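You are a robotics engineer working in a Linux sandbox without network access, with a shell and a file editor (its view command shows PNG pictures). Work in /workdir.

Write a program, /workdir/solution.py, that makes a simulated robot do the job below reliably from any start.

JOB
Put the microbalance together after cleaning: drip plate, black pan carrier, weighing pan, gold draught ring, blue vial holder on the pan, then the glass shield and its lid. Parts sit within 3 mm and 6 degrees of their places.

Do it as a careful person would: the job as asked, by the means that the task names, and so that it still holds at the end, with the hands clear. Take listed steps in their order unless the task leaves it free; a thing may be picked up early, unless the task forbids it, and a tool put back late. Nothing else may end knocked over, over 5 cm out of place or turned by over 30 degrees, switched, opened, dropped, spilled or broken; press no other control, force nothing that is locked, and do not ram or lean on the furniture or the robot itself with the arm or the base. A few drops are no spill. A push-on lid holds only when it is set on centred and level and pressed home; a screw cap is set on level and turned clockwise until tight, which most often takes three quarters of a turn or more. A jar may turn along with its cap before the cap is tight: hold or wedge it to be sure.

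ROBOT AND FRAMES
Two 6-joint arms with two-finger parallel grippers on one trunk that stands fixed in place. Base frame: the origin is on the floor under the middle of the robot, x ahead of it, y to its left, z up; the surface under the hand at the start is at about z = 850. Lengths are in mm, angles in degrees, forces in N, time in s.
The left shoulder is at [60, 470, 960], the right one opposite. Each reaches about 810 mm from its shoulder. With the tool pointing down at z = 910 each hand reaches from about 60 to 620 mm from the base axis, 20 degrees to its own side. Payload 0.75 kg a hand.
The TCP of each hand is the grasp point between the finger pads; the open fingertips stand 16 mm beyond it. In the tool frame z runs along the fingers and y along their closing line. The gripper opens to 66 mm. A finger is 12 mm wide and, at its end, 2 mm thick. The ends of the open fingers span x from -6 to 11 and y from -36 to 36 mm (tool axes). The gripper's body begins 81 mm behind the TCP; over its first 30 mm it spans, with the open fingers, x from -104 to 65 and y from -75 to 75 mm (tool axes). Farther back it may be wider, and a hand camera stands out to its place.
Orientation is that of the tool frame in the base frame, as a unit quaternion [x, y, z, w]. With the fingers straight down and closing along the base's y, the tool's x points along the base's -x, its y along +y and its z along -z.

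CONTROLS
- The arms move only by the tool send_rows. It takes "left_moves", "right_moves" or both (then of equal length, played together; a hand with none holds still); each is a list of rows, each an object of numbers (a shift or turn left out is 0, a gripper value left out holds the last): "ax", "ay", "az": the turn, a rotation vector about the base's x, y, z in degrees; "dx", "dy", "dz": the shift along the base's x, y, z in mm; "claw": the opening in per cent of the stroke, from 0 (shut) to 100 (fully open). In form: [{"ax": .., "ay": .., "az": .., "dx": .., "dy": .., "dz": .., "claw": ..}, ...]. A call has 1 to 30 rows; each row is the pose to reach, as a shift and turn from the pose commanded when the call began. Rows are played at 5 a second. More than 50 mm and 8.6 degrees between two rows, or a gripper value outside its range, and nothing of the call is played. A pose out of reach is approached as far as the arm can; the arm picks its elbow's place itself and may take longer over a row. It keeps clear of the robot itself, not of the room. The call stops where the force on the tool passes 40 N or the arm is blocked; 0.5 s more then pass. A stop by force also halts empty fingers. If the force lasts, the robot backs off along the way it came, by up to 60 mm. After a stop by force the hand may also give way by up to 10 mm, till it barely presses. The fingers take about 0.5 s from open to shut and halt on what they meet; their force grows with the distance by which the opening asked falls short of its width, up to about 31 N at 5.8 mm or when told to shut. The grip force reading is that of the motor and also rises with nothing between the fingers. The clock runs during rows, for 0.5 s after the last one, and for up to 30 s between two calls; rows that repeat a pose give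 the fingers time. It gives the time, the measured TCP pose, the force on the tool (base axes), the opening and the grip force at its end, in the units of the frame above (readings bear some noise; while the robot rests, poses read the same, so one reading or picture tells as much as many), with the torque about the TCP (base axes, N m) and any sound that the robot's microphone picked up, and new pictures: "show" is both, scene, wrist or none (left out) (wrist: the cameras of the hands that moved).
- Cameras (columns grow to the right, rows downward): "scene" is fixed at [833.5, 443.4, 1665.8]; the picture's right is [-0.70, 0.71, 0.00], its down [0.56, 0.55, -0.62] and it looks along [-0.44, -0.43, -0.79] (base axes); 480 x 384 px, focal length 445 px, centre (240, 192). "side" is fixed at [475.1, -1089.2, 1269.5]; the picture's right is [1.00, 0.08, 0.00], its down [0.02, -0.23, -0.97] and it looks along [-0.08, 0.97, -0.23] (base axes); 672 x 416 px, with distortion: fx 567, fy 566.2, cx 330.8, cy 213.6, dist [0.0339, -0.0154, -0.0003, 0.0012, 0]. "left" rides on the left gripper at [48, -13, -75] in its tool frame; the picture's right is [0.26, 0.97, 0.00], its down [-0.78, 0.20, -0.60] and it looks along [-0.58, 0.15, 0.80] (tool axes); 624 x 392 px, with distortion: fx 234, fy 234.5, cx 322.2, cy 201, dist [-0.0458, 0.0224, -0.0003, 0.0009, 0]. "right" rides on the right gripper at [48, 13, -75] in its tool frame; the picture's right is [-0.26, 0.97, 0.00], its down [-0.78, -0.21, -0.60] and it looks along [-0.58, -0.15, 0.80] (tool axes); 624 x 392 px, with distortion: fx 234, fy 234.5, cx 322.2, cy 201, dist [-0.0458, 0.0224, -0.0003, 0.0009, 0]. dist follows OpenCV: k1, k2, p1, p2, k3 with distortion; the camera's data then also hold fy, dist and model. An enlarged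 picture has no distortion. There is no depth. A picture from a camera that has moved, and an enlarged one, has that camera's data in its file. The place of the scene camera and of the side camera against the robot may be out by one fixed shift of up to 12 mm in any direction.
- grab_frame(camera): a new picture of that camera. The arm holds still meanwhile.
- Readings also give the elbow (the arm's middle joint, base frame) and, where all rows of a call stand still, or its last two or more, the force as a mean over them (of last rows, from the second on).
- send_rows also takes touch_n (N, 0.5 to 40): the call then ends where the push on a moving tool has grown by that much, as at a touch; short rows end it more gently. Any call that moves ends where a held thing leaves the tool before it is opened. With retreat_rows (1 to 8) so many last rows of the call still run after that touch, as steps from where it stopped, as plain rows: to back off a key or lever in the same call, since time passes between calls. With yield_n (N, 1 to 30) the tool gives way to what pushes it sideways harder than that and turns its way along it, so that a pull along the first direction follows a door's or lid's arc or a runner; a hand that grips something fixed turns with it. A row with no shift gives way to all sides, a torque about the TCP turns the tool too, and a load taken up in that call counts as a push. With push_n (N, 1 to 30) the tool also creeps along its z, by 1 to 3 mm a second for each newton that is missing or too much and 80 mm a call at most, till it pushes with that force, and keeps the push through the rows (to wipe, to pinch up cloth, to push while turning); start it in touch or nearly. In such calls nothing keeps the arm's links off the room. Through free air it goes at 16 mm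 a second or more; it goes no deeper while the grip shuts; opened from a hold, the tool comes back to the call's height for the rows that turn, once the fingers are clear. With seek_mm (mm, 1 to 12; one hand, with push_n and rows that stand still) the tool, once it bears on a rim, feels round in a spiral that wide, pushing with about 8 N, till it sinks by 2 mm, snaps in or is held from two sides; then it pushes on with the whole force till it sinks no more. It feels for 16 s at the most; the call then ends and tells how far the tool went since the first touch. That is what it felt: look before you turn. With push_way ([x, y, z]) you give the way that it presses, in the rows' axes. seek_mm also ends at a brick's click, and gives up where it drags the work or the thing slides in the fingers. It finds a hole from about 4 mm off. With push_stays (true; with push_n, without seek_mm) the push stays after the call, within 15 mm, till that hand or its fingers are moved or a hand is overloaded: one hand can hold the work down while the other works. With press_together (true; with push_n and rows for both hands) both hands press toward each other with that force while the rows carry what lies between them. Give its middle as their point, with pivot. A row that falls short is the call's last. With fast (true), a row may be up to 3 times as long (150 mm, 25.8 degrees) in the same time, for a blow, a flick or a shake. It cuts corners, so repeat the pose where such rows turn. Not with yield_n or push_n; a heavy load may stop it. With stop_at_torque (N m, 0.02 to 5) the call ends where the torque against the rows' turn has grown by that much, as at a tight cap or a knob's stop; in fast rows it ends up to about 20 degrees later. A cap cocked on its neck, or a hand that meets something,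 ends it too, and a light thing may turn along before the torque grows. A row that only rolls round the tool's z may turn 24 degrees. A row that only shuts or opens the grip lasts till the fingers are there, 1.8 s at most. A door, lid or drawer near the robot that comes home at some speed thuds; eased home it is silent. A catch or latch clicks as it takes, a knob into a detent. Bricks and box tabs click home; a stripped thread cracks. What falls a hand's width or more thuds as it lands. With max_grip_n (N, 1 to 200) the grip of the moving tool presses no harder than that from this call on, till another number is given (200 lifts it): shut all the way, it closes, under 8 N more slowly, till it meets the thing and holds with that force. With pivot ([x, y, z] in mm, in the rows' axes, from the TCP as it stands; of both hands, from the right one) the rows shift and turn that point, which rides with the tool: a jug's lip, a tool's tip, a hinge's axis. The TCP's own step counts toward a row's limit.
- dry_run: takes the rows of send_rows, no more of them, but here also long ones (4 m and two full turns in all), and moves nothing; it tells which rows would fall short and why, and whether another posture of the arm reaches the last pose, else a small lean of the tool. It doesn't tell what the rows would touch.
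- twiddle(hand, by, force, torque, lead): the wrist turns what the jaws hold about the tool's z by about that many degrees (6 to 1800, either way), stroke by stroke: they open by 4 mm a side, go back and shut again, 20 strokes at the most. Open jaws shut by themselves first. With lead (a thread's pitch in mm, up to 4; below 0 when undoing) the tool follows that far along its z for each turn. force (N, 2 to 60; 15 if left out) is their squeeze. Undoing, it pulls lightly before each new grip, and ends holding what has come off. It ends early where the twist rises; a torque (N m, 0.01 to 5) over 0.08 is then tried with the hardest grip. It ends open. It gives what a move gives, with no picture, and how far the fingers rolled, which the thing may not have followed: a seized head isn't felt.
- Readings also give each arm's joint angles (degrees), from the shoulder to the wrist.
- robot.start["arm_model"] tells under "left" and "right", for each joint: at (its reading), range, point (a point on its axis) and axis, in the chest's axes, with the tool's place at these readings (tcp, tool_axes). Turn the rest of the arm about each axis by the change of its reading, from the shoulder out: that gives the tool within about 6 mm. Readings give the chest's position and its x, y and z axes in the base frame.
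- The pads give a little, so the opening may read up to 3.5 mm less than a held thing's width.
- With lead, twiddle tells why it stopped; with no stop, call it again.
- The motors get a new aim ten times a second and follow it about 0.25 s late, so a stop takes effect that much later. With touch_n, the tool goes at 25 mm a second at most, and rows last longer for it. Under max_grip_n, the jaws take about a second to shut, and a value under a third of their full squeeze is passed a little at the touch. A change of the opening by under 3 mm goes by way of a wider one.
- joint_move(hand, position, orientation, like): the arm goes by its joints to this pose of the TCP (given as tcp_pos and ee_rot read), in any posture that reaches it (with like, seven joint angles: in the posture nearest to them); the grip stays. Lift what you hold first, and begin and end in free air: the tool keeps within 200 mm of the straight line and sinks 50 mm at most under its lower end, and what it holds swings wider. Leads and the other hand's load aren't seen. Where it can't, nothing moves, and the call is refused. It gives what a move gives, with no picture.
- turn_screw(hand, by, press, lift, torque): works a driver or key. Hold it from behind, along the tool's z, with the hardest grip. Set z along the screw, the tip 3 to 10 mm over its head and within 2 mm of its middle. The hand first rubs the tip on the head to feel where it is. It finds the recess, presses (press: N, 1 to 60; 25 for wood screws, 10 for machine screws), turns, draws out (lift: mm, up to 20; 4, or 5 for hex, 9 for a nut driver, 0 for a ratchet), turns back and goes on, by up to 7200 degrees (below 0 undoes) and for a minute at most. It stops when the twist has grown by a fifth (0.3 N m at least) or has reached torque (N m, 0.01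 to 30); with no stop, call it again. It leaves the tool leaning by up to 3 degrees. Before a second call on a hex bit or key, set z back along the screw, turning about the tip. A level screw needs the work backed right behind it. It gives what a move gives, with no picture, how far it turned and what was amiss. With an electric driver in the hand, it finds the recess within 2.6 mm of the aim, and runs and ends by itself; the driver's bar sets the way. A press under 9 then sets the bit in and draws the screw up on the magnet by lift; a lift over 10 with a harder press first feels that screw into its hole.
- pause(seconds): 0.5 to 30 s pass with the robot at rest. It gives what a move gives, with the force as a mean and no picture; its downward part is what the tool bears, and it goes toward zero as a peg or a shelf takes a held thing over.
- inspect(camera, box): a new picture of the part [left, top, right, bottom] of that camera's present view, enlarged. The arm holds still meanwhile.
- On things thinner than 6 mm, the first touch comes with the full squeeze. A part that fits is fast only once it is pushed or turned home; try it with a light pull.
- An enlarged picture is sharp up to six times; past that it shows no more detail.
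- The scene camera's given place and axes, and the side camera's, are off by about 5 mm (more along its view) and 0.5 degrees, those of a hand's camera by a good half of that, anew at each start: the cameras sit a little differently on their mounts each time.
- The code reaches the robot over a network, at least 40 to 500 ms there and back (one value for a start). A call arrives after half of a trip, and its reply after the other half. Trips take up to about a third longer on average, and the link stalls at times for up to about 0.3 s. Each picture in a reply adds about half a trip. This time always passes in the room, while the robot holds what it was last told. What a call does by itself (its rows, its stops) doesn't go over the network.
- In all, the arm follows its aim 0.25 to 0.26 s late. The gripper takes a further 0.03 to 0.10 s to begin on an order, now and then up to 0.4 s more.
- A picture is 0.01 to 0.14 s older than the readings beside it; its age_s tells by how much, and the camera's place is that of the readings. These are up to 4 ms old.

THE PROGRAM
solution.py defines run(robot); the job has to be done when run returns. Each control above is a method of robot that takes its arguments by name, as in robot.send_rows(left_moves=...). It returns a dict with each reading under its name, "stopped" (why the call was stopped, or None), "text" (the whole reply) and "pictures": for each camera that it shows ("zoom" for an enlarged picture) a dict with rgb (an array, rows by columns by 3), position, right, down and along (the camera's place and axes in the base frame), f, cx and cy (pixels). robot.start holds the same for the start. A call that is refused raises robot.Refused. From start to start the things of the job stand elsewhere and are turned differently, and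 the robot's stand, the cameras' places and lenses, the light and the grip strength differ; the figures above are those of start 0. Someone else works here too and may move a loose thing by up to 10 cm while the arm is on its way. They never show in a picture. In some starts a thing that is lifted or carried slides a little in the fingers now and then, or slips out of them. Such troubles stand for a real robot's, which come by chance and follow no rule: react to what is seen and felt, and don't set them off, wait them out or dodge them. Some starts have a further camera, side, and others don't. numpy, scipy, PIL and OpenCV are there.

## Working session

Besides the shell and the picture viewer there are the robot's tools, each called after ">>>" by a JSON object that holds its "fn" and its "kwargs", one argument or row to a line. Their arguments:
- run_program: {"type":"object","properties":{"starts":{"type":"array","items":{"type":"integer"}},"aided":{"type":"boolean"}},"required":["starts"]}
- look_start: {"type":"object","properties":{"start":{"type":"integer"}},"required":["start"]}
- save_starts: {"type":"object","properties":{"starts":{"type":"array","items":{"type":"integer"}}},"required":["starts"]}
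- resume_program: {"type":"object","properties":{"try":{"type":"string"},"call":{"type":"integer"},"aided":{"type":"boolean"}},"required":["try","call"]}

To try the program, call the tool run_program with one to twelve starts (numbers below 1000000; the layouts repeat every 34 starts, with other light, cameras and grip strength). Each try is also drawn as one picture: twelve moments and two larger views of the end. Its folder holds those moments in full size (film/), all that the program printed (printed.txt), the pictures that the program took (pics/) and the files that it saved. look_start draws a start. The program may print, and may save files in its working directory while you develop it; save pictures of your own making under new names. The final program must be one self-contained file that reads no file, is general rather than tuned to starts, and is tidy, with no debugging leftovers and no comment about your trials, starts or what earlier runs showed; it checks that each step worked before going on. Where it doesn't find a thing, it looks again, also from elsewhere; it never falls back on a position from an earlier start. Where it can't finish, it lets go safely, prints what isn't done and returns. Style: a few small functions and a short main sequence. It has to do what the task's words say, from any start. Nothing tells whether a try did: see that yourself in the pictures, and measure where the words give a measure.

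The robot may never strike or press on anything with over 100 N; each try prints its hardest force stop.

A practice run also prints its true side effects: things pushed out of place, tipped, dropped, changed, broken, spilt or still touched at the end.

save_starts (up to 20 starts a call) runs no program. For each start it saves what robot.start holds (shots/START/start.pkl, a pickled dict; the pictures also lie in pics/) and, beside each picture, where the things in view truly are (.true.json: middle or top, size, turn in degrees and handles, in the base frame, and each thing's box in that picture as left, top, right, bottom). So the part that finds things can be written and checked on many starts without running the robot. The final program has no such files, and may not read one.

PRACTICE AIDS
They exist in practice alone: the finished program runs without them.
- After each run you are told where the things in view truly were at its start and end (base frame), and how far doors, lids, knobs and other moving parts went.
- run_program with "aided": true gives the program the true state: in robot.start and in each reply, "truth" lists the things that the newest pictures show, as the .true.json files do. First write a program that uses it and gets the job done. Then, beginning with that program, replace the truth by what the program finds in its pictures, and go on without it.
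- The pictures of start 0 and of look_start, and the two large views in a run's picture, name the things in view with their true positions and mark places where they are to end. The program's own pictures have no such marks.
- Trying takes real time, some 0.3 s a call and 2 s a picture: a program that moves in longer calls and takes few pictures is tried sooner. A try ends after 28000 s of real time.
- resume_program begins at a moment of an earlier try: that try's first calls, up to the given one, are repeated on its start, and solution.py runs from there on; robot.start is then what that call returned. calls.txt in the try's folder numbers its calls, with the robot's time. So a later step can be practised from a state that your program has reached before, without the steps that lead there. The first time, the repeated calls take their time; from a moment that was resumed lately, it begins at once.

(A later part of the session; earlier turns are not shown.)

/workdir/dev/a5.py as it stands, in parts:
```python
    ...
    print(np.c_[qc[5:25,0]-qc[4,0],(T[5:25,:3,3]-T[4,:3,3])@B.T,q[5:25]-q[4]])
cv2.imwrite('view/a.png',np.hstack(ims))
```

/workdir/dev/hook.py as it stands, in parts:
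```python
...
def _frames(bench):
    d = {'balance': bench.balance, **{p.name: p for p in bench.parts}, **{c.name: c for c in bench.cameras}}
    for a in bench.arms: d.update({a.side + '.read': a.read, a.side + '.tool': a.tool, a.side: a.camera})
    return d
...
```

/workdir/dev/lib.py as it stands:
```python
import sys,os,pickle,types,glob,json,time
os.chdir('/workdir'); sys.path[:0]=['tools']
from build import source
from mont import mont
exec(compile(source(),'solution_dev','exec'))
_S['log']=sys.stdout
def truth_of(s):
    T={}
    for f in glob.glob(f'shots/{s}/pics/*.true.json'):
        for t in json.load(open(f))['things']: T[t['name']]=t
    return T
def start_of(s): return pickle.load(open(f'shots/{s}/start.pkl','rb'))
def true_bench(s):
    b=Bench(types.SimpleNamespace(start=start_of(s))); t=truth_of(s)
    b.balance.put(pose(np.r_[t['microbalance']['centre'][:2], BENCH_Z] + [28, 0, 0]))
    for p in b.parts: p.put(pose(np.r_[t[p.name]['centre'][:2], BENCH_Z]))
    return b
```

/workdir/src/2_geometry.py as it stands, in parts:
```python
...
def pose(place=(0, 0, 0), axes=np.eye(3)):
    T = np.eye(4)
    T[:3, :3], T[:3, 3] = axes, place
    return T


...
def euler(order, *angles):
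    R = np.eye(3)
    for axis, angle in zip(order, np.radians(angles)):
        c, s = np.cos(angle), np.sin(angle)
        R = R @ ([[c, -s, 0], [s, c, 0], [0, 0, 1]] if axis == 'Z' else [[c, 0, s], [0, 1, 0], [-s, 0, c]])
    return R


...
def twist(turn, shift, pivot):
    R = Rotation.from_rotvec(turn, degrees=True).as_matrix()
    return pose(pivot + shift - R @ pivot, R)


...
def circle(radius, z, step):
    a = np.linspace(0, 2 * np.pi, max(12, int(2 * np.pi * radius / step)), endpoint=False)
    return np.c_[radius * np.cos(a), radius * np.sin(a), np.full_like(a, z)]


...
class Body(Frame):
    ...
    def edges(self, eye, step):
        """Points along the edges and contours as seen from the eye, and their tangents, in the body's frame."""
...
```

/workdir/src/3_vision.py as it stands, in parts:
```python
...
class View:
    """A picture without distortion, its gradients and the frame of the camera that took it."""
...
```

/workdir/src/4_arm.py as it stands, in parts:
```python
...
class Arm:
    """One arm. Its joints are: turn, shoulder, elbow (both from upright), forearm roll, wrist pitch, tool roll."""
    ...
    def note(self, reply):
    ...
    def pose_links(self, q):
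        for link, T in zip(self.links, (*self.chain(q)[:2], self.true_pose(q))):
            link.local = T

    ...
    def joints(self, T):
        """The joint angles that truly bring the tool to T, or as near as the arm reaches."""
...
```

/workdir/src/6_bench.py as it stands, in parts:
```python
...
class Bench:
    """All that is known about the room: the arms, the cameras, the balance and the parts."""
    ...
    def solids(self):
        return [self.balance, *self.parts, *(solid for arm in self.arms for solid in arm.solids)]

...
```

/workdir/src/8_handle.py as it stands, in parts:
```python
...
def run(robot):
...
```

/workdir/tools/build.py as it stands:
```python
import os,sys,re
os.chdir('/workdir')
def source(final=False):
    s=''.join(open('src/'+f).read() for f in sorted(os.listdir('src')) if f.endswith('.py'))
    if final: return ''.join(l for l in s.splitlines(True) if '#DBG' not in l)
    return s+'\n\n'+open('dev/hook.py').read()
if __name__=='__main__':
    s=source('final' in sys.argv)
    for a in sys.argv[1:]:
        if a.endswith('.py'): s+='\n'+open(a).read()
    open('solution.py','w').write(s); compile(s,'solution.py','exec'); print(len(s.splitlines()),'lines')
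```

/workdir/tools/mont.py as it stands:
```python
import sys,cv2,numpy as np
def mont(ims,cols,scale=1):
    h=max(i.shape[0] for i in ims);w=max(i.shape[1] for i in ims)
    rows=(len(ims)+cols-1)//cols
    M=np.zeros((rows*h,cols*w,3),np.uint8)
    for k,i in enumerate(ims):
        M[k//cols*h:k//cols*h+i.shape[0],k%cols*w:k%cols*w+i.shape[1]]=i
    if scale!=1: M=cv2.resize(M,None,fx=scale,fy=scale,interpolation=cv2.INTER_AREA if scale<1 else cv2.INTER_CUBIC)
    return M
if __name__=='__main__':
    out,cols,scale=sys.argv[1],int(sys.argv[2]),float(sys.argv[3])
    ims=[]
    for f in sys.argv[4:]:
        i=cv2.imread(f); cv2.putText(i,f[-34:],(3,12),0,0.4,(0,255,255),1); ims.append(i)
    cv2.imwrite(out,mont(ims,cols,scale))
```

```bash
cd /workdir && grep -v settle runs/008_start2/trace.txt | cut -c1-260
```

```text
[0] travel left 0 0 0 104.5
[1] travel right 0 0 0 89.1
[6] look1 calibrate balance:0.77/457,0.68/445,0.67/696,0.61/449 plate:0.56/457,0.00/0,0.69/427,0.63/89 carrier:0.00/0,0.70/76,0.00/0,0.73/91 pan:0.60/220,0.63/159,0.64/246,0.58/153 ring:0.69/268,0.00/0,0.72/265,0.60/168 holder:0.74/135,0.68/29,0.66/116,0.58/75
[6] plan drip plate left cost 1.7 1.7 to [483.2 189.9 902. ] tilt 30 [-46.8  59.9  43.3 -19.3  52.3  40.2] [-39.3  27.1  89.6   5.2  33.5  -9.4]
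[7] travel left 0 0 0 15.4
[9] look2 sight_part plate:0.63/722 bias [-0.1 -1.3  1.8] [-0.5  1.   3.3]
[11] look3 sight_part plate:0.70/884 bias [ 0.1 -1.6  2.2] [-0.5  0.9  3.3]
[20] grip drip plate 1.6 [-40.5  -6.8   8.7]
[21] lifted 1.6
[21] travel left 0 20 0 17.9
[25] look4 sight_load plate:0.69/472,0.61/785,0.67/763 balance:0.68/342,0.64/541,0.68/1026 bias [-0.1 -1.5  0.4] [-0.5  0.   4. ] part [ -0.9  -1.5 110.4] lean 1.1 pad [  1.  -40.6   8.9] tilt 30.0 roll 1.8 TRUE [ -0.9  -1.1 110. ] 1
[30] look5 sight_load plate:0.70/550,0.60/1013,0.69/1134 balance:0.60/509,0.61/796,0.63/901 bias [-0.2 -1.6  0.7] [-0.4  0.   3.9] part [-0.6 -0.  69. ] lean 0.8 pad [  1.1 -40.4   8.8] tilt 30.1 roll 2.0 TRUE [-1.  -0.1 69. ] 1
[32] down [-1.4  0.7  8.6] 0.3 1.6
[33] down [-0.6  0.5  3.2] 0.7 1.6
[34] down [ 0.9 -0.6  1.5] 0.5 1.6
[35] down [ 1.3 -0.7 -0.2] 0.6 1.6
[36] down [ 1.1 -0.6 -0.5] 0.5 1.6
[39] look6 sight_load plate:0.75/593,0.59/1037,0.71/1018 balance:0.60/629,0.59/1102,0.60/1053 bias [-0.3 -1.8  0.5] [-0.3 -0.   4. ] part [ 0.5 -0.5 52.3] lean 0.5 pad [  1.6 -40.4   8.6] tilt 30.6 roll 1.3 TRUE [ 1.  -0.9 52. ] 1
[42] look7 released plate:0.78/730 bias [-0.4 -1.5  0.7] [-0.3  0.1  4. ]
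[42] result drip plate [-0.5 -0.3 -0.1] 0.1
[42] plan pan carrier left cost 1.8 1.8 to [483.2 189.9 918. ] tilt 20 [-47.8  -3.4 133.8  26.   41.3 -80.5] [-33.2  29.5  77.4  -0.5  52.9  -3.4]
[43] travel left 0 0 0 4.4
[45] look8 sight_part carrier:0.83/236 bias [-2.  -1.2 -0.6] [-0.3 -0.6  3.4]
[51] look9 sight_part carrier:0.85/395 bias [-1.9 -1.3 -0.6] [-0.2 -0.5  3.5]
[58] grip pan carrier 36.6 [ 0.9  0.1 20.8]
[59] lifted 36.6
[59] travel left 0 20 0 15.0
[63] look10 sight_load carrier:0.68/222,0.55/158,0.75/205 balance:0.70/497,0.69/853,0.67/858 bias [ 0.  -0.6  0.7] [-1.   0.2  3. ] part [ 0.2  0.3 91.7] lean 2.1 pad [ 1.1 -0.1 20.5] tilt 20.7 roll -0.4 TRUE [ 0.6  0.2 92. ] 2
[68] look11 sight_load carrier:0.70/250,0.58/188,0.75/233 balance:0.69/560,0.70/984,0.63/863 bias [-0.2 -0.6  0.8] [-1.1  0.4  3. ] part [ 0.1 -0.4 93. ] lean 0.4 pad [ 1.1 -0.1 20.5] tilt 20.6 roll -0.5 TRUE [ 0.  -0.9 93. ] 0
[74] down [ 0.2 -1.5 20.9] 0.9 36.6
[77] look12 sight_load carrier:0.71/250,0.59/190,0.72/236 balance:0.70/565,0.69/969,0.63/922 bias [-0.1 -0.8  0.8] [-1.1  0.2  3. ] part [ 0.1 -1.7 88.8] lean 1.0 pad [ 1.2 -0.1 20.4] tilt 20.7 roll -0.3 TRUE [ 0.1 -2.2 89. ] 1
[80] look13 released carrier:0.79/341 bias [-0.1 -0.4  0.8] [-0.9  0.3  3. ]
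[80] result pan carrier [ 0.3  0.  -0.3] 0.1
[80] plan weighing pan left cost 0.2 0.2 to [483.2 189.9 934. ] tilt 20 [-55.7  18.6 110.8 -13.7  32.3  26.4] [-33.   29.2  76.9  -1.3  53.5  -1.8]
[81] travel left 20 0 0 17.5
[83] look14 sight_part pan:0.64/573 bias [ 0.1 -0.7  1.2] [-0.3  0.8  3.8]
[88] look15 sight_part pan:0.66/807 bias [-0.1 -1.   0.7] [-0.4  0.7  3.8]
[91] grip weighing pan 48.9 [-0.8  0.7  7.5]
[92] lifted 48.9
[92] travel left 0 40 0 15.8
[96] look16 sight_load pan:0.56/529,0.56/433,0.69/355 balance:0.70/347,0.69/711,0.64/541 bias [-0.2 -0.5  0.7] [-0.5  0.3  4.2] part [  2.9  -4.  106.7] lean 1.0 pad [-0.8 -0.1  7.7] tilt 20.0 roll 0.1 TRUE [  3.1  -4.  106.5] 1
[102] look17 sight_load pan:0.57/599,0.54/509,0.67/362 balance:0.72/455,0.71/654,0.62/616 bias [-0.4 -0.4  0.7] [-0.6  0.2  4.2] part [-0.3 -0.5 98.1] lean 0.3 pad [-0.7 -0.1  7.6] tilt 20.0 roll 0.1 TRUE [-0.  -1.  98.5] 0
[108] down [-0.1 -0.5  8.4] 0.6 48.9
[109] down [0.3 0.5 5.4] 0.4 48.9
[110] down [1.8 0.2 2.5] 0.6 48.9
[111] down [ 1.9 -0.1  2.2] 0.5 48.9
[114] look18 sight_load pan:0.56/592,0.57/501,0.65/344 balance:0.73/476,0.70/627,0.62/741 bias [ 0.  -1.1  0.3] [-0.6  0.2  4.2] part [ 1.  -0.4 86.5] lean 0.4 pad [-0.7 -0.   7.6] tilt 20.7 roll 0.1 TRUE [ 1.  -0.9 86.5] 0
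[117] look19 released pan:0.63/702 bias [-0.5 -0.3  0.7] [-0.6  0.3  4.2]
[117] result weighing pan [ 1.  -0.4  2.6] 0.2
[117] plan draught ring left cost 0.0 0.0 to [483.2 189.9 904.5] tilt 20 [-56.4  52.6  49.4  -0.8  57.7  -3.6] [-33.2  29.4  77.7  -0.8  52.5  -3.4]
[118] travel left 0 20 0 15.4
[120] look20 sight_part ring:0.76/499 bias [-0.3 -1.   0.7] [-0.4  0.4  4.2]
[125] look21 sight_part ring:0.78/651 bias [-0.4 -1.1  0.6] [-0.5  0.3  4.2]
[132] grip draught ring 61.9 [ 0.2  0.5 33.3]
[133] lifted 61.9
[133] travel left 0 40 0 11.1
[137] look22 sight_load ring:0.73/591,0.71/393,0.73/274 balance:0.66/204,0.67/575,0.70/564 bias [-0.1 -0.4  0.5] [-0.7  0.2  4. ] part [  3.4  -0.2 109.5] lean 0.8 pad [-0.1 -0.2 33.1] tilt 20.1 roll -0.4 TRUE [  3.1  -0.7 109. ] 1
[145] look23 sight_load ring:0.75/611,0.72/471,0.81/400 balance:0.73/376,0.68/686,0.71/780 bias [-0.1 -0.6  0.8] [-0.7  0.2  4. ] part [ 0.1 -1.1 66.9] lean 0.3 pad [-0.  -0.1 33.1] tilt 20.0 roll -0.5 TRUE [-0.1 -1.1 67. ] 0
[150] down [-0.4 -1.6  5.9] 0.1 61.9
[151] down [0.6 0.8 2.3] 0.2 61.9
[152] down [ 0.5 -0.  -0.2] 0.3 61.9
[153] down [ 1.9 -0.5 -0.4] 0.7 61.9
[156] look24 sight_load ring:0.77/588,0.72/484,0.81/335 balance:0.69/425,0.67/721,0.70/871 bias [-0.2 -1.1  0.8] [-0.6  0.2  3.9] part [ 1.3 -0.9 54.5] lean 0.1 pad [ 0.1 -0.1 32.8] tilt 20.6 roll -0.3 TRUE [ 1. -1. 55.] 0
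[159] look25 released ring:0.74/465 bias [-0.8 -0.7  0.7] [-0.7  0.5  3.9]
[159] result draught ring [ 1.2 -1.  -0.4] 0.4
[159] plan vial holder left cost 0.0 0.0 to [483.2 189.9 945. ] tilt 20 [-55.1  33.4  84.   -1.2  42.   -2.7] [-33.1  27.6  73.7  -0.9  58.1  -3.1]
[160] travel left 20 20 0 18.8
[162] look26 sight_part holder:0.71/297 bias [-0.2 -1.   0.1] [-0.6  0.4  3.9]
[165] look27 sight_part holder:0.70/433 bias [-0.3 -0.9  0.4] [-0.6  0.   3.9]
[174] grip vial holder 17.7 [-1.5 -0.  26.3]
[175] lifted 17.7
[175] travel left 0 60 0 14.0
[179] look28 sight_load holder:0.60/268,0.53/268,0.52/277 balance:0.65/233,0.64/609,0.65/234 bias [-0.3 -0.4  0.6] [-1.8  0.3  1.1] part [  4.6  -0.4 112.5] lean 0.9 pad [-0.9 -0.1 25.7] tilt 20.6 roll 0.5 TRUE [  4.7  -0.9 113. ] 1
[185] look29 sight_load holder:0.59/297,0.54/311,0.53/327 balance:0.73/301,0.60/594,0.49/169 bias [-0.5 -0.7  0.8] [-1.7  0.5  1.3] part [ -0.3  -0.2 104.9] lean 0.4 pad [-0.9 -0.1 25.7] tilt 20.5 roll 0.5 TRUE [ -0.9   0.  105. ] 0
[188] down [-1.5  0.1  0.8] 0.4 17.7
[189] down [-1.2  0.2 -0.6] 0.4 17.7
[190] down [ 2.  -1.3 -0.9] 0.7 17.7
[193] look30 sight_load holder:0.67/251,0.55/219,0.49/191 balance:0.71/319,0.63/594,0.66/277 bias [-0.6 -0.7  0.5] [-1.6  0.4  1.6] part [ 1.7 -1.1 94.5] lean 0.1 pad [-0.9 -0.1 25.6] tilt 21.3 roll 0.3 TRUE [ 1. -1. 95.] 0
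[196] look31 released holder:0.70/312 bias [-0.5 -0.2  0.7] [-1.4  0.4  1.7]
[196] result vial holder [ 1.5 -1.  -0.3] 0.9
[196] plan glass shield left cost 0.0 0.0 to [483.2 189.9 902. ] tilt 20 [ 10.9 -23.6 132.7  -9.8  52.3  21.9] [-26.8  27.7  69.3  -4.2  63.    6.5]
[197] travel left 0 0 0 18.8
[199] look32 sight_part shield:0.79/457 bias [0.8 1.2 0.5] [-0.7  0.7  3.3]
[201] look33 sight_part shield:0.80/576 bias [1.  1.2 0.3] [-0.7  0.7  3.5]
[208] grip glass shield 2.1 [ 6.4 46.  91. ]
[209] lifted 2.1
[209] travel left 0 40 0 14.3
[213] look34 sight_load shield:0.78/537,0.75/615,0.83/746 balance:0.67/79,0.65/403,0.71/376 bias [ 0.1 -0.1  0.9] [-1.1  0.4  2.7] part [  8.   -1.6 100.1] lean 1.5 pad [-0.1 46.2 95.4] tilt 19.5 roll -1.2 TRUE [  8.   -1.2 100. ] 1
[225] look35 sight_load shield:0.74/444,0.73/612,0.83/857 balance:0.79/87,0.60/423,0.68/444 bias [0.  0.2 1.1] [-1.   0.4  2.7] part [ 0.3 -0.4 66. ] lean 0.4 pad [-0.1 46.2 95.3] tilt 19.5 roll -1.4 TRUE [ 0.7 -0.9 66. ] 0
[230] down [ 0.1 -0.2  7.7] 0.2 2.1
[231] down [-0.3  0.3  4.3] 0.3 2.1
[232] down [ 1.  -0.7  0.3] 0.5 2.1
[233] down [ 1.4 -0.2 -0.2] 0.5 2.1
[236] look36 sight_load shield:0.76/382,0.76/506,0.87/732 balance:0.72/146,0.57/443,0.69/494 bias [ 0.1 -0.1  1. ] [-1.1  0.5  2.7] part [ 0.4 -0.6 52.1] lean 0.3 pad [ 0.  46.2 95.3] tilt 19.5 roll -1.0 TRUE [ 0.1 -0.3 52. ] 0
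[239] look37 released shield:0.80/353 bias [0.3 0.5 0.5] [-0.9  0.4  2.7]
[239] result glass shield [ 0.1 -0.5  0.2] 0.2
[239] plan shield lid left cost 0.0 0.0 to [483.2 189.9 995. ] tilt 20 [ -9.4  17.7 108.5  -1.9  33.4  -0.7] [-33.2  26.8  65.8  -1.1  67.   -1.9]
[240] travel left 20 20 0 15.4
[242] look38 sight_part lid:0.79/425 bias [-0.1 -0.7  0.3] [-1.   0.4  2.7]
[244] look39 sight_part lid:0.81/527 bias [-0.1 -0.8  0.3] [-1.   0.3  2.7]
[251] grip shield lid 22.9 [ 0.5 -0.3 23.8]
[252] lifted 22.9
[252] travel left 40 100 0 13.5
[256] look40 sight_load lid:0.69/556,0.64/612,0.67/930 balance:0.49/13,0.73/176,0.00/0 bias [-0.3  0.1  0.7] [0.  0.5 5.5] part [  5.9  -1.6 161.2] lean 0.3 pad [ 0.  -0.1 23.8] tilt 20.3 roll -0.2 TRUE [  5.9  -2.  161.5] 0
[265] look41 sight_load lid:0.71/623,0.65/705,0.68/1002 balance:0.65/39,0.69/148,0.00/0 bias [-0.2 -0.   0.6] [0.  0.4 5.4] part [ -0.   -0.4 157. ] lean 0.7 pad [ 0.  -0.1 23.8] tilt 20.3 roll -0.1 TRUE [  0.2  -1.1 156.5] 1
[269] down [ 0.  -1.4  5.7] 0.3 22.9
[270] down [-0.7 -0.4  0.6] 0.5 22.9
[271] down [ 0.4 -0.2 -0.1] 0.3 22.9
[274] look42 sight_load lid:0.69/624,0.66/742,0.74/871 balance:0.69/51,0.68/152,0.00/0 bias [-0.3 -0.2  0.6] [-0.1  0.5  5.5] part [  0.3  -0.4 144.9] lean 0.1 pad [ 0.1 -0.1 23.8] tilt 20.5 roll 0.0 TRUE [ -0.   -0.  144.5] 0
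[277] look43 released lid:0.75/485 bias [-0.3 -0.1  0.6] [-0.   0.5  5.5]
[277] result shield lid [-0.1 -0.3 -0.1] 0.1
[277] travel left 0 0 0 21.8
```

View /workdir/runs/008_start2/film.png

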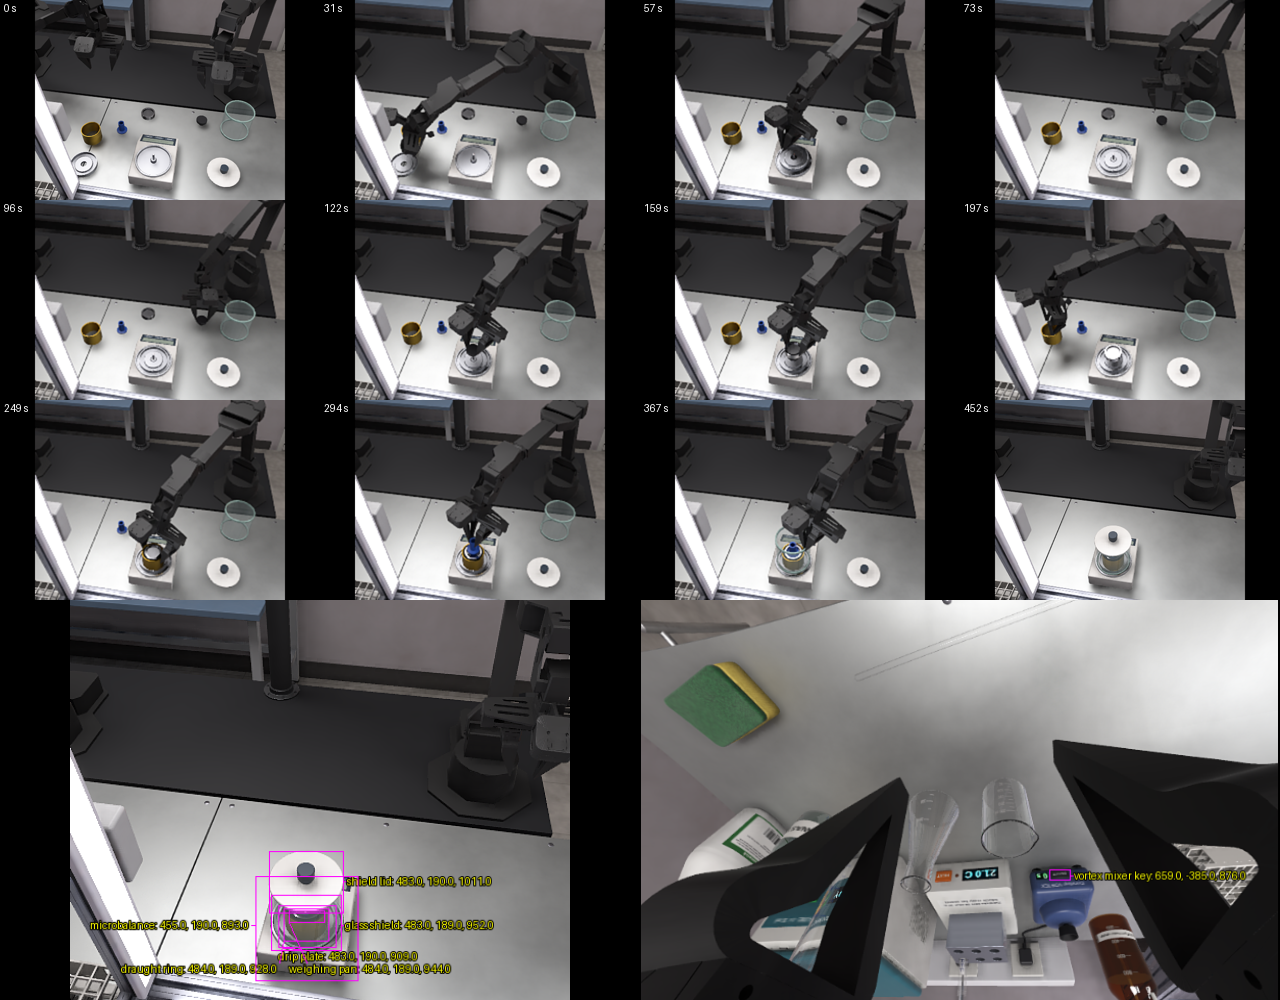

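```bash
cd /workdir
grep -E "settle|travel|grip" runs/008_start2/trace.txt | cut -c1-60 | sed 's/   settle//' | paste - - - - | column -t -s$'\t' | cut -c1-200; head -20 runs/008_start2/calls.txt | cut -c1-150; ls -la --time-style=full-iso runs/008_start2/ | head -12
```

```text
1 2.6 s send_rows
2 8.1 s send_rows
3 8.1 s inspect
4 8.2 s inspect
5 8.3 s inspect
6 8.4 s inspect
7 12.7 s send_rows
8 18.5 s send_rows
9 18.6 s inspect
10 22.0 s send_rows
11 22.1 s inspect
12 25.3 s send_rows
13 26.6 s send_rows
14 28.0 s send_rows
15 31.0 s send_rows
16 32.3 s send_rows
17 33.9 s send_rows
18 36.7 s send_rows
19 38.0 s send_rows
20 39.4 s send_rows
total 28012
drwxr-xr-x  4 agent agent    4096 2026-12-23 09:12:30.284549450 +0000 .
drwxr-xr-x 13 agent agent    4096 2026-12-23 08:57:45.344589191 +0000 ..
-rw-r--r--  1 agent agent    5767 1970-01-01 00:00:00.000000000 +0000 calls.txt
drwxr-xr-x  2 agent agent    4096 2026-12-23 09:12:30.248549451 +0000 film
-rw-r--r--  1 agent agent 1193717 1970-01-01 00:00:00.000000000 +0000 film.png
-rw-r--r--  1 agent agent 1227285 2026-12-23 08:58:03.250762240 +0000 look001.pkl
-rw-r--r--  1 agent agent  288105 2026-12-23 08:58:16.249001586 +0000 look002.pkl
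-rw-r--r--  1 agent agent  268372 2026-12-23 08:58:21.327259052 +0000 look003.pkl
-rw-r--r--  1 agent agent  915019 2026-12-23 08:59:02.714578129 +0000 look004.pkl
-rw-r--r--  1 agent agent  891014 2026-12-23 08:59:17.344403239 +0000 look005.pkl
-rw-r--r--  1 agent agent  895929 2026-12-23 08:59:40.708584011 +0000 look006.pklbash: column: command not found
```

```bash
cd /workdir && grep -E "settle|travel" runs/008_start2/trace.txt | cut -c1-60 | sed 's/   settle//; s/  */ /g' | awk '{printf "%-34s%s",$0,(NR%6?"":"\n")}'; echo; ls -l --time-style=full-iso runs/008_start2/look0*.pkl | awk '{printf "%s ",substr($7,4,5)}'
```

```text
[0] travel left 0 0 0 104.5       [1] travel right 0 0 0 89.1       [7] travel left 0 0 0 15.4        [9] [ 1.5 -3.3 -11.6] 3.6         [10] [-0.6 0.7 0.5] 0.5           [11] [-0.3 0.8 -1.2] 0.5          
[12] [-0.1 -1.4 2.2] 0.5          [13] [ 2.2 1.4 -1.3] 0.2          [14] [-1. 0.1 -0.3] 0.3           [15] [2.1 1.3 1.4] 0.3            [16] [-0.5 -1.6 0.8] 0.3          [16] [ -0.5 -1.6 -13.2] 0.3       
[17] [-1. 1.3 -6. ] 0.3           [18] [0.6 0.2 1.8] 0.4            [19] [ 0.6 -1.4 1.5] 0.1          [21] travel left 0 20 0 17.9      [25] [ 0.9 1.5 -14.4] 1.1         [26] [-0. 0.8 -3. ] 0.8           
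[26] [ -0. 0.8 -30. ] 0.8         [27] [ 0.5 -0.3 -0.3] 0.7         [30] [ 0.6 0. -3. ] 0.8           [31] [ 0.5 -0.1 0.5] 0.7          [43] travel left 0 0 0 4.4        [45] [ -2.4 1.8 -39.4] 2.4        
[46] [-0. -0.9 3.3] 0.7           [47] [ 2.6 -0.2 1.9] 0.9          [48] [-0.5 -1.9 0.9] 1.2          [49] [-1.6 3.3 -2. ] 0.7          [50] [-0.5 -1. -0.1] 0.7          [51] [-0.3 -0.9 -2. ] 0.8         
[52] [ 0.5 -0.5 -0.4] 0.5         [53] [0.7 0.2 0. ] 0.6            [54] [-0.7 -0.3 0.1] 0.6          [55] [0.8 0.8 0.6] 0.5            [56] [ 0.2 -0.5 -0.7] 0.4         [56] [ 0.2 -0.5 -14.7] 0.4        
[57] [-1. 0. -0.9] 0.9            [59] travel left 0 20 0 15.0      [63] [-0.2 -0.3 4.3] 2.1          [64] [ 0.4 -0.3 0.2] 0.6          [64] [ 0.4 -0.3 -3.8] 0.3         [65] [ 0. 0.3 -0.9] 0.3           
[68] [-0.1 0.4 -4. ] 0.4          [69] [-1. -1.1 -0.6] 0.6          [70] [0.7 0. 2.2] 0.6             [71] [ 0.6 -1.4 0.6] 0.8          [72] [0.7 0.8 0.8] 0.8            [73] [-1.2 -1. -0.3] 0.8          
[81] travel left 20 0 0 17.5      [83] [ 0.7 1.3 -16.3] 1.3         [84] [ 0.4 -1.6 -0.2] 0.4         [85] [ 1.5 -0.8 2.5] 0.5          [86] [-1.4 -0.9 -1.4] 0.5         [87] [-0.6 0.9 -0.3] 0.3          
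[88] [-0.4 1. -2.7] 0.3           [89] [ 0.6 0.3 -0.7] 0.2          [89] [ 0.6 0.3 -16.7] 0.2         [90] [ 0.7 -0.6 1.2] 0.3          [92] travel left 0 40 0 15.8      [96] [-2.9 4. -4.7] 1.0           
[97] [ 0.3 -0.8 1.2] 1.1          [97] [ 0.3 -0.8 -2.8] 1.1         [98] [ 2.3 -0.1 2.7] 0.5          [99] [0.5 0.5 0.1] 0.5            [102] [ 0.3 0.5 -3.1] 0.3         [103] [-1.6 1.2 -2.3] 0.5         
[104] [ 0.1 -1.7 1. ] 0.5         [105] [2.1 1.2 1.5] 0.8           [106] [-0.2 -0.6 0.1] 0.9         [107] [-0.7 0.7 0.2] 0.9          [118] travel left 0 20 0 15.4     [120] [ 2.3 -0.5 -6.8] 0.7        
[121] [-0.5 -1.8 0.3] 0.9         [122] [1.3 0.3 3.3] 0.7           [123] [-1.5 -0.4 -0.2] 0.7        [124] [0.9 0.8 0.6] 0.6           [125] [ 1. 0.9 -1.5] 0.6          [126] [-1.2 -0.7 -0.6] 0.6        
[127] [1.1 0.9 0. ] 0.7           [128] [-0.9 -1. 0.5] 0.6          [129] [ 0.2 -0.1 0.3] 0.6         [129] [ 0.2 -0.1 -22.7] 0.6       [130] [ 0.3 0.3 -1.9] 0.6         [131] [-0.1 -0.3 -0.6] 0.6        
[133] travel left 0 40 0 11.1     [137] [-3.4 0.2 -0.5] 0.8         [138] [ 1.3 1.7 -6.9] 1.1         [139] [-0.5 -0.7 -2.7] 0.3        [139] [ -0.5 -0.7 -44.7] 0.3      [140] [ 1.9 0.5 -0.2] 0.4         
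[141] [ 1.3 -1.7 3.6] 0.7         [142] [-0.2 0.9 -0.2] 0.4         [145] [-0.1 1.1 -2.9] 0.3         [146] [-1.2 0.4 -1.7] 0.3         [147] [ 0.1 1.2 -0.1] 0.3         [148] [-0.6 -2. -0.5] 0.2         
[149] [ 0.2 -0.4 0.4] 0.1         [160] travel left 20 20 0 18.8    [162] [ 1. -0.3 -12.2] 0.6        [163] [-1.1 -1.4 -0.2] 0.4        [164] [ 0.3 1.2 -0.2] 0.5         [165] [ 0. 1.4 -2. ] 0.9          
[166] [-0.5 -1.7 1.7] 0.9         [167] [ 2.2 -0.7 1.4] 0.7         [168] [-0.7 -0.9 0.2] 0.6         [169] [ 0.8 1.3 -0.2] 0.7         [170] [-1.7 -0.6 -1.7] 0.9        [170] [ -1.7 -0.6 -24.7] 0.9      
[171] [0.2 1.9 0. ] 0.8           [172] [-1.1 -1.3 -1.3] 1.0        [173] [1.5 0.3 0.5] 1.0           [175] travel left 0 60 0 14.0     [179] [-4.6 0.4 -1.5] 0.9         [180] [ 0.9 2.6 -3.3] 0.8         
[181] [-0.4 -0.2 -1. ] 1.0        [181] [-0.4 -0.2 -7. ] 1.0        [182] [ 0.3 -0.1 -0. ] 0.5        [185] [ 0.3 0.2 -2.9] 0.4         [186] [-0.6 -1.1 -1. ] 0.4        [187] [ 0.2 0.2 -0.1] 0.5         
[197] travel left 0 0 0 18.8      [199] [ 0.5 -1. -22.9] 2.3        [200] [1.3 0.2 2.2] 0.7           [201] [1.4 0.4 0.1] 0.6           [202] [ 1. -0.5 1.8] 1.0          [203] [-1.8 0.8 -1.2] 0.4         
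[204] [-0.5 -1.2 0.1] 0.6         [205] [0.3 0.6 0.7] 0.5           [205] [ 0.3 0.6 -17.3] 0.5        [206] [ 0.2 0.3 -1.9] 0.5         [207] [ 0. -0.1 0.9] 0.4          [209] travel left 0 40 0 14.3     
[213] [-8. 1.6 9.9] 1.5           [214] [2.5 0.1 0.8] 0.5           [215] [ 1. -0.9 1.2] 0.5          [216] [-1.4 1.2 -0.3] 0.4         [217] [-1.8 -0.2 -2. ] 0.5        [218] [1.3 1.2 0.1] 0.7           
[218] [ 1.3 1.2 -43.9] 0.5        [219] [-0.2 -1.8 -1.1] 0.2        [220] [1.2 0.4 0.3] 0.2           [221] [ 1.9 -1.5 1.8] 0.5         [222] [ 0.1 0.7 -0.3] 0.5         [225] [-0.3 0.4 -3. ] 0.4         
[226] [-2.4 -0.1 -2. ] 0.3        [227] [0.7 2.1 1.5] 0.3           [228] [-1.1 -2.7 -0.1] 0.1        [229] [ 0.1 -0.4 0. ] 0.2         [240] travel left 20 20 0 15.4    [242] [ 1. -0.3 -16. ] 0.6        
[243] [ 0.5 0.6 -1. ] 0.4         [244] [ 0.5 0.8 -3. ] 0.4         [245] [ 0.3 -0.9 -0.4] 0.4        [246] [0.9 0.5 1.3] 0.6           [247] [ 1.6 -0. 1.4] 0.6          [248] [-0.4 0.3 -0.6] 0.6         
[248] [ -0.4 0.3 -19.6] 0.6       [249] [-0.4 -0.4 -2.7] 0.6        [250] [ 0.1 0.1 -0.1] 0.2         [252] travel left 40 100 0 13.5   [256] [-5.9 1.6 0.8] 0.3          [257] [ 1.3 -1.3 0.5] 0.7         
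[258] [ 0.4 -0.8 1.5] 1.1         [258] [ 0.4 -0.8 -2.5] 1.1        [259] [-1.4 1.6 -1.1] 0.7         [260] [-1.2 -2. -2.3] 0.8         [261] [ 0.9 0.7 -0.5] 0.5         [262] [-0.1 0.4 1.1] 0.6          
[265] [ 0. 0.4 -2. ] 0.7          [266] [-0.3 -0.8 0.6] 0.6         [267] [ 1.2 -0.5 1. ] 0.2         [268] [-0.4 0.1 0.3] 0.2          [277] travel left 0 0 0 21.8      
58:03 58:16 58:21 59:02 59:17 59:40 59:50 59:57 00:09 00:42 01:00 01:27 01:35 01:42 01:53 02:18 02:39 03:19 03:29 03:36 03:46 04:17 04:44 05:20 05:32 05:40 05:45 06:25 06:49 07:13 07:24 07:33 07:37 08:14 09:00 09:47 09:58 10:06 10:10 10:44 11:14 11:35 11:46 
```

```bash
cd /workdir && cat > dev/a6.py <<'E'
exec(open('/workdir/dev/lib.py').read())
np.set_printoptions(precision=2)
def load(run,side):
    s=int(run.split('start')[1]); st=start_of(s) if s<40 else None
    arm=Arm(types.SimpleNamespace(start=st),side); R=pickle.load(open(f'runs/{run}/rows.pkl','rb'))
    C=pose(arm.read.place,euler('Y',180)); out=[]
    for n,kw,r in R:
        rows=kw.get(side+'_moves')
        if not rows: continue
        Cs=[twist([w.get(k,0) for k in('ax','ay','az')],np.array([w.get(k,0) for k in('dx','dy','dz')]),C[:3,3])@C for w in rows]; C=Cs[-1]
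        arm.note(r); out.append(dict(n=n,aims=np.array([arm.joints(c) for c in Cs]),q=arm.q.copy(),F=np.r_[r[side+'_wrist_force'],r[side+'_torque']],t=r['time_s'],T=arm.read.T,C=C))
    return arm,out
if __name__=='__main__':
    arm,D=load(sys.argv[1],sys.argv[2]); a,b=map(int,sys.argv[3:5])
    for p,d in zip(D,D[1:]):
        if a<=d['n']<=b: print(d['n'],len(d['aims']),'daim',(d['aims'][-1]-p['aims'][-1])[:5],'dq',(d['q']-p['q'])[:5],'lead',(d['aims'][-1]-d['q'])[:5],'F',d['F'][:3].round(0))
E
python dev/a6.py 008_start2 left 98 131; python dev/a6.py 008_start2 left 213 234
```

```text
98 4 daim [ 0.34  0.7  -1.23 -1.52  0.98] dq [ 0.29  0.7  -0.25 -1.34  0.64] lead [ 0.02  0.24 -0.75  0.03 -0.08] F [-9.  6. -2.]
99 3 daim [ 0.16  0.25 -0.89 -0.06  0.64] dq [ 0.06  0.22 -0.84 -0.02  0.62] lead [ 0.11  0.27 -0.8  -0.02 -0.06] F [-10.   5.  -4.]
103 4 daim [ 0.08  0.11  0.99 -0.04 -0.84] dq [ 0.1   0.18 -0.02 -0.16 -0.53] lead [ 0.09  0.2   0.21  0.1  -0.37] F [ 2. -1.  4.]
104 11 daim [ 0.01 -0.28  0.86 -0.01 -0.58] dq [ 0.21 -0.34  1.14 -0.14 -0.69] lead [-0.12  0.27 -0.07  0.23 -0.27] F [-3.  2.  2.]
105 4 daim [-0.48  0.16 -1.    0.08  0.57] dq [-0.43  0.38 -0.61  0.11  0.81] lead [-0.17  0.05 -0.46  0.2  -0.51] F [-9.  6. -3.]
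106 4 daim [ 0.58  0.14 -0.52 -0.12  0.38] dq [ 0.31  0.21 -0.63 -0.02  0.59] lead [ 0.1  -0.01 -0.35  0.11 -0.72] F [-10.   6.  -4.]
107 4 daim [-0.37  0.03 -0.07  0.03  0.04] dq [-0.1   0.21 -0.29  0.01  0.07] lead [-0.18 -0.2  -0.12  0.13 -0.75] F [-10.   7.  -2.]
108 20 daim [-0.01 -0.45  2.2   0.07 -2.2 ] dq [-0.02 -0.86  2.1  -0.07 -2.58] lead [-0.17  0.21 -0.02  0.27 -0.37] F [-2.  1.  1.]
109 6 daim [ 0.    0.55 -0.75  0.55  0.57] dq [-0.11  0.51 -0.33  0.65  0.46] lead [-0.06  0.26 -0.44  0.17 -0.27] F [-8.  5. -2.]
110 6 daim [ 0.41  0.18  1.08 -0.9  -1.01] dq [ 0.49  0.25  0.28 -1.24 -0.8 ] lead [-0.14  0.19  0.36  0.51 -0.48] F [ 2. -2. 12.]
111 5 daim [-0.69  0.11  0.55  1.18 -0.39] dq [-0.39 -0.01  0.09  1.05 -0.2 ] lead [-0.45  0.31  0.82  0.64 -0.67] F [ 5. -2. 15.]
115 3 daim [0. 0. 0. 0. 0.] dq [-0.19  0.2   0.77  0.29 -0.32] lead [-0.25  0.11  0.05  0.35 -0.35] F [ 0. -0.  3.]
116 12 daim [ 0.   -1.49 -5.19  0.03  6.43] dq [-0.13 -1.47 -5.24  0.2   6.75] lead [-0.12  0.09  0.1   0.18 -0.67] F [-3.  3.  1.]
118 3 daim [0. 0. 0. 0. 0.] dq [-0.01  0.02  0.03  0.   -0.05] lead [-0.11  0.06  0.07  0.18 -0.62] F [-4.  2.  2.]
119 15 daim [-22.94  23.01 -25.93  -0.72   2.7 ] dq [-22.9   22.77 -25.7   -0.8    2.18] lead [-0.15  0.31 -0.16  0.25 -0.1 ] F [ 2. -2.  4.]
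121 4 daim [ 0.48  0.64  0.17 -0.08 -0.8 ] dq [ 0.32  0.45  0.53 -0.12 -0.87] lead [ 0.01  0.49 -0.52  0.29 -0.03] F [ 2. -4.  4.]
122 4 daim [-0.44  0.33 -1.2   0.06  0.61] dq [-0.3   0.71 -0.81  0.19  0.57] lead [-0.13  0.11 -0.91  0.16  0.  ] F [-9. 13. -3.]
123 4 daim [ 0.43  0.02 -0.67 -0.05  0.65] dq [ 0.29  0.13 -0.9  -0.1   0.78] lead [ 0.01  0.   -0.68  0.22 -0.12] F [-9. 13. -2.]
124 12 daim [-0.46 -0.15  0.87  0.07 -0.45] dq [-0.26 -0.18  0.51  0.03 -0.48] lead [-0.19  0.02 -0.32  0.25 -0.1 ] F [-3.  3.  0.]
126 4 daim [ 0.44 -0.02  0.32 -0.06 -0.3 ] dq [ 0.27  0.12 -0.08 -0.04  0.11] lead [-0.01 -0.12  0.08  0.23 -0.5 ] F [-2.  1.  2.]
127 4 daim [-0.45 -0.01  0.13  0.06 -0.12] dq [-0.23  0.08 -0.03 -0.1   0.  ] lead [-0.23 -0.2   0.24  0.39 -0.63] F [ 1. -1.  3.]
128 4 daim [ 0.45 -0.04  0.06 -0.06 -0.02] dq [ 0.23 -0.14  0.36  0.1  -0.27] lead [-0.   -0.09 -0.06  0.22 -0.38] F [ 2. -3.  3.]
129 4 daim [-0.44  0.09 -0.81  0.06  0.46] dq [-0.14  0.03 -0.1   0.04  0.08] lead [-0.3  -0.04 -0.77  0.25  0.01] F [-6. 10. -2.]
130 6 daim [ 0.01  0.87  3.37 -0.03 -3.97] dq [-0.05  0.56  3.14  0.03 -4.21] lead [-0.23  0.27 -0.55  0.18  0.25] F [ 2. -3.  4.]
131 4 daim [ 0.34  0.07  0.25 -0.02 -0.31] dq [ 0.07 -0.    0.25 -0.03 -0.25] lead [ 0.04  0.34 -0.56  0.2   0.19] F [ 2. -4.  3.]
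214 13 daim [ 0.91 -0.8  -1.17 -1.89  2.37] dq [ 0.65 -0.91 -0.29 -1.83  2.21] lead [ 0.04 -0.46 -0.04  0.11 -0.75] F [-5.  2. -3.]
215 3 daim [ 0.16  0.5  -0.88 -0.05  0.39] dq [ 0.2   0.19 -0.21 -0.07  0.03] lead [-0.01 -0.15 -0.71  0.12 -0.4 ] F [-11.   5.  -8.]
216 4 daim [-0.35  0.32 -0.69  0.03  0.37] dq [-0.14  0.48 -0.95  0.08  0.25] lead [-0.21 -0.32 -0.45  0.06 -0.28] F [-12.   6.  -8.]
217 12 daim [ 0.36 -0.43  1.23 -0.03 -0.54] dq [ 0.13 -0.6   0.64  0.05 -0.5 ] lead [ 0.02 -0.14  0.14 -0.01 -0.32] F [-1.  0. -1.]
218 11 daim [-0.44 -0.38  0.94  0.04 -0.56] dq [-0.19 -0.53  1.23 -0.2  -0.74] lead [-0.23  0.01 -0.15  0.22 -0.14] F [-0. -0.  1.]
219 14 daim [ 0.51 -0.16  8.63 -0.32 -8.43] dq [ 0.23  0.22  7.74  0.02 -7.62] lead [ 0.06 -0.37  0.74 -0.13 -0.95] F [ 2. -2.  2.]
220 4 daim [-0.52  0.13  0.03  0.08 -0.18] dq [-0.23  0.19 -0.02 -0.11  0.02] lead [-0.24 -0.43  0.79  0.06 -1.14] F [ 3. -1.  3.]
221 4 daim [ 0.42  0.19 -0.9  -0.04  0.45] dq [0.14 0.07 0.09 0.03 0.21] lead [ 0.04 -0.32 -0.2  -0.01 -0.89] F [-11.   5.  -6.]
222 4 daim [-0.36  0.48 -1.04  0.04  0.56] dq [-0.13  0.52 -1.17  0.04  0.63] lead [-0.18 -0.36 -0.08 -0.01 -0.96] F [-11.   6.  -6.]
226 10 daim [ 0.32 -0.08  1.25 -0.03 -0.9 ] dq [ 0.23 -0.43  0.99 -0.21 -1.27] lead [-0.09 -0.02  0.19  0.17 -0.59] F [-1. -1.  1.]
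227 11 daim [-0.45 -0.42  1.    0.04 -0.59] dq [-0.44 -0.3   1.11  0.11 -0.84] lead [-0.1  -0.13  0.07  0.1  -0.34] F [-2.  2. -1.]
228 12 daim [ 0.59 -0.06 -0.75 -0.11  0.57] dq [ 0.62  0.1  -0.52 -0.1   0.72] lead [-0.12 -0.3  -0.16  0.09 -0.49] F [-7.  4. -4.]
229 4 daim [-0.68  0.06 -0.06  0.56 -0.02] dq [-0.42 -0.09  0.16  0.26 -0.2 ] lead [-0.39 -0.15 -0.37  0.39 -0.32] F [-5.  4. -4.]
230 6 daim [ 0.32  0.25  0.95 -0.52 -0.78] dq [ 0.09  0.15  0.44 -0.22 -0.52] lead [-0.16 -0.05  0.13  0.09 -0.58] F [-3.  2. -1.]
231 5 daim [-0.43  0.08  0.6   0.66 -0.63] dq [-0.22  0.29  0.07  0.47 -0.06] lead [-0.36 -0.27  0.66  0.28 -1.14] F [1. 0. 2.]
232 21 daim [ 0.42 -0.11  1.03 -0.7  -1.17] dq [ 0.26 -0.3   1.47 -0.62 -1.83] lead [-0.2  -0.08  0.22  0.19 -0.48] F [ 1. -0.  4.]
233 5 daim [-0.46  0.25  0.25  0.74 -0.08] dq [-0.16 -0.01  0.05  0.43 -0.09] lead [-0.49  0.19  0.42  0.49 -0.47] F [1. 1. 6.]
```

```bash
cd /workdir && cat >> dev/lib.py <<'E'
_B={}
def restore(run,n,when='after'):
    """bench and views of a logged look"""
    st=pickle.load(open(f'runs/{run}/look{n:03d}.pkl','rb'))
    if 'b' not in _B: _B['b']=Bench(types.SimpleNamespace(start=start_of(0))); _B['cams']={c.name:c for c in _B['b'].cameras}
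    b=_B['b']; S=st['before'] if when=='before' and st.get('before') else st
    b.cameras=[c for k,c in _B['cams'].items() if k in S['frames']]
    F=_frames(b)
    for k,(T,par) in S['frames'].items():
        F[k].local=T.copy()
        if isinstance(F[k],Part): F[k].parent=F[par] if par else None
    for a in b.arms:
        a.opening,a.q,ld=S['arms'][a.side]; a.load=F[ld] if ld else None; a.pose_links(a.q)
        for f,s in zip(a.fingers,(1,-1)): f.local=pose((0,s*a.opening/2,0))
    V=[View(dict(f=f,cx=c[0]+.5,cy=c[1]+.5,rgb=cv2.imdecode(np.frombuffer(p,np.uint8),1)),F[nm]) for nm,f,c,p in st['views']]
    return b,V,st
def draw(v,bodies,solids,scale=1,col=(0,255,0),sp=7):
    im=cv2.resize(v.rgb[:,:,::-1],None,fx=scale,fy=scale,interpolation=cv2.INTER_CUBIC)
    for b in bodies:
        for p in v.edges(b,solids,sp).pixels: cv2.circle(im,tuple(int(round(x)) for x in ((p+.5)*scale-.5)*16),12,col,-1,cv2.LINE_AA,4)
    return im
E
cat > dev/show.py <<'E'
exec(open('/workdir/dev/lib.py').read())
# show.py run cols scale n[:view][r] ...
run,cols,scale=sys.argv[1],int(sys.argv[2]),float(sys.argv[3]); ims=[]
for a in sys.argv[4:]:
    raw=a.endswith('r'); a=a.rstrip('r'); r=run
    if '/' in a: r,a=a.split('/')
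    n,_,k=a.partition(':'); b,V,st=restore(r,int(n))
    for i,v in enumerate(V):
        if not k or str(i) in k:
            im=draw(v,[] if raw else [b.balance]+b.parts,b.solids(),scale); cv2.putText(im,f'{n} {st["tag"]}',(3,12),0,.45,(0,0,255),1); ims.append(im)
cv2.imwrite('view/a.png',mont(ims,cols))
E
python dev/show.py 008_start2 3 0.9 15 17 11:0 5:0 35:01 41:0
```

```text
(no output)
```

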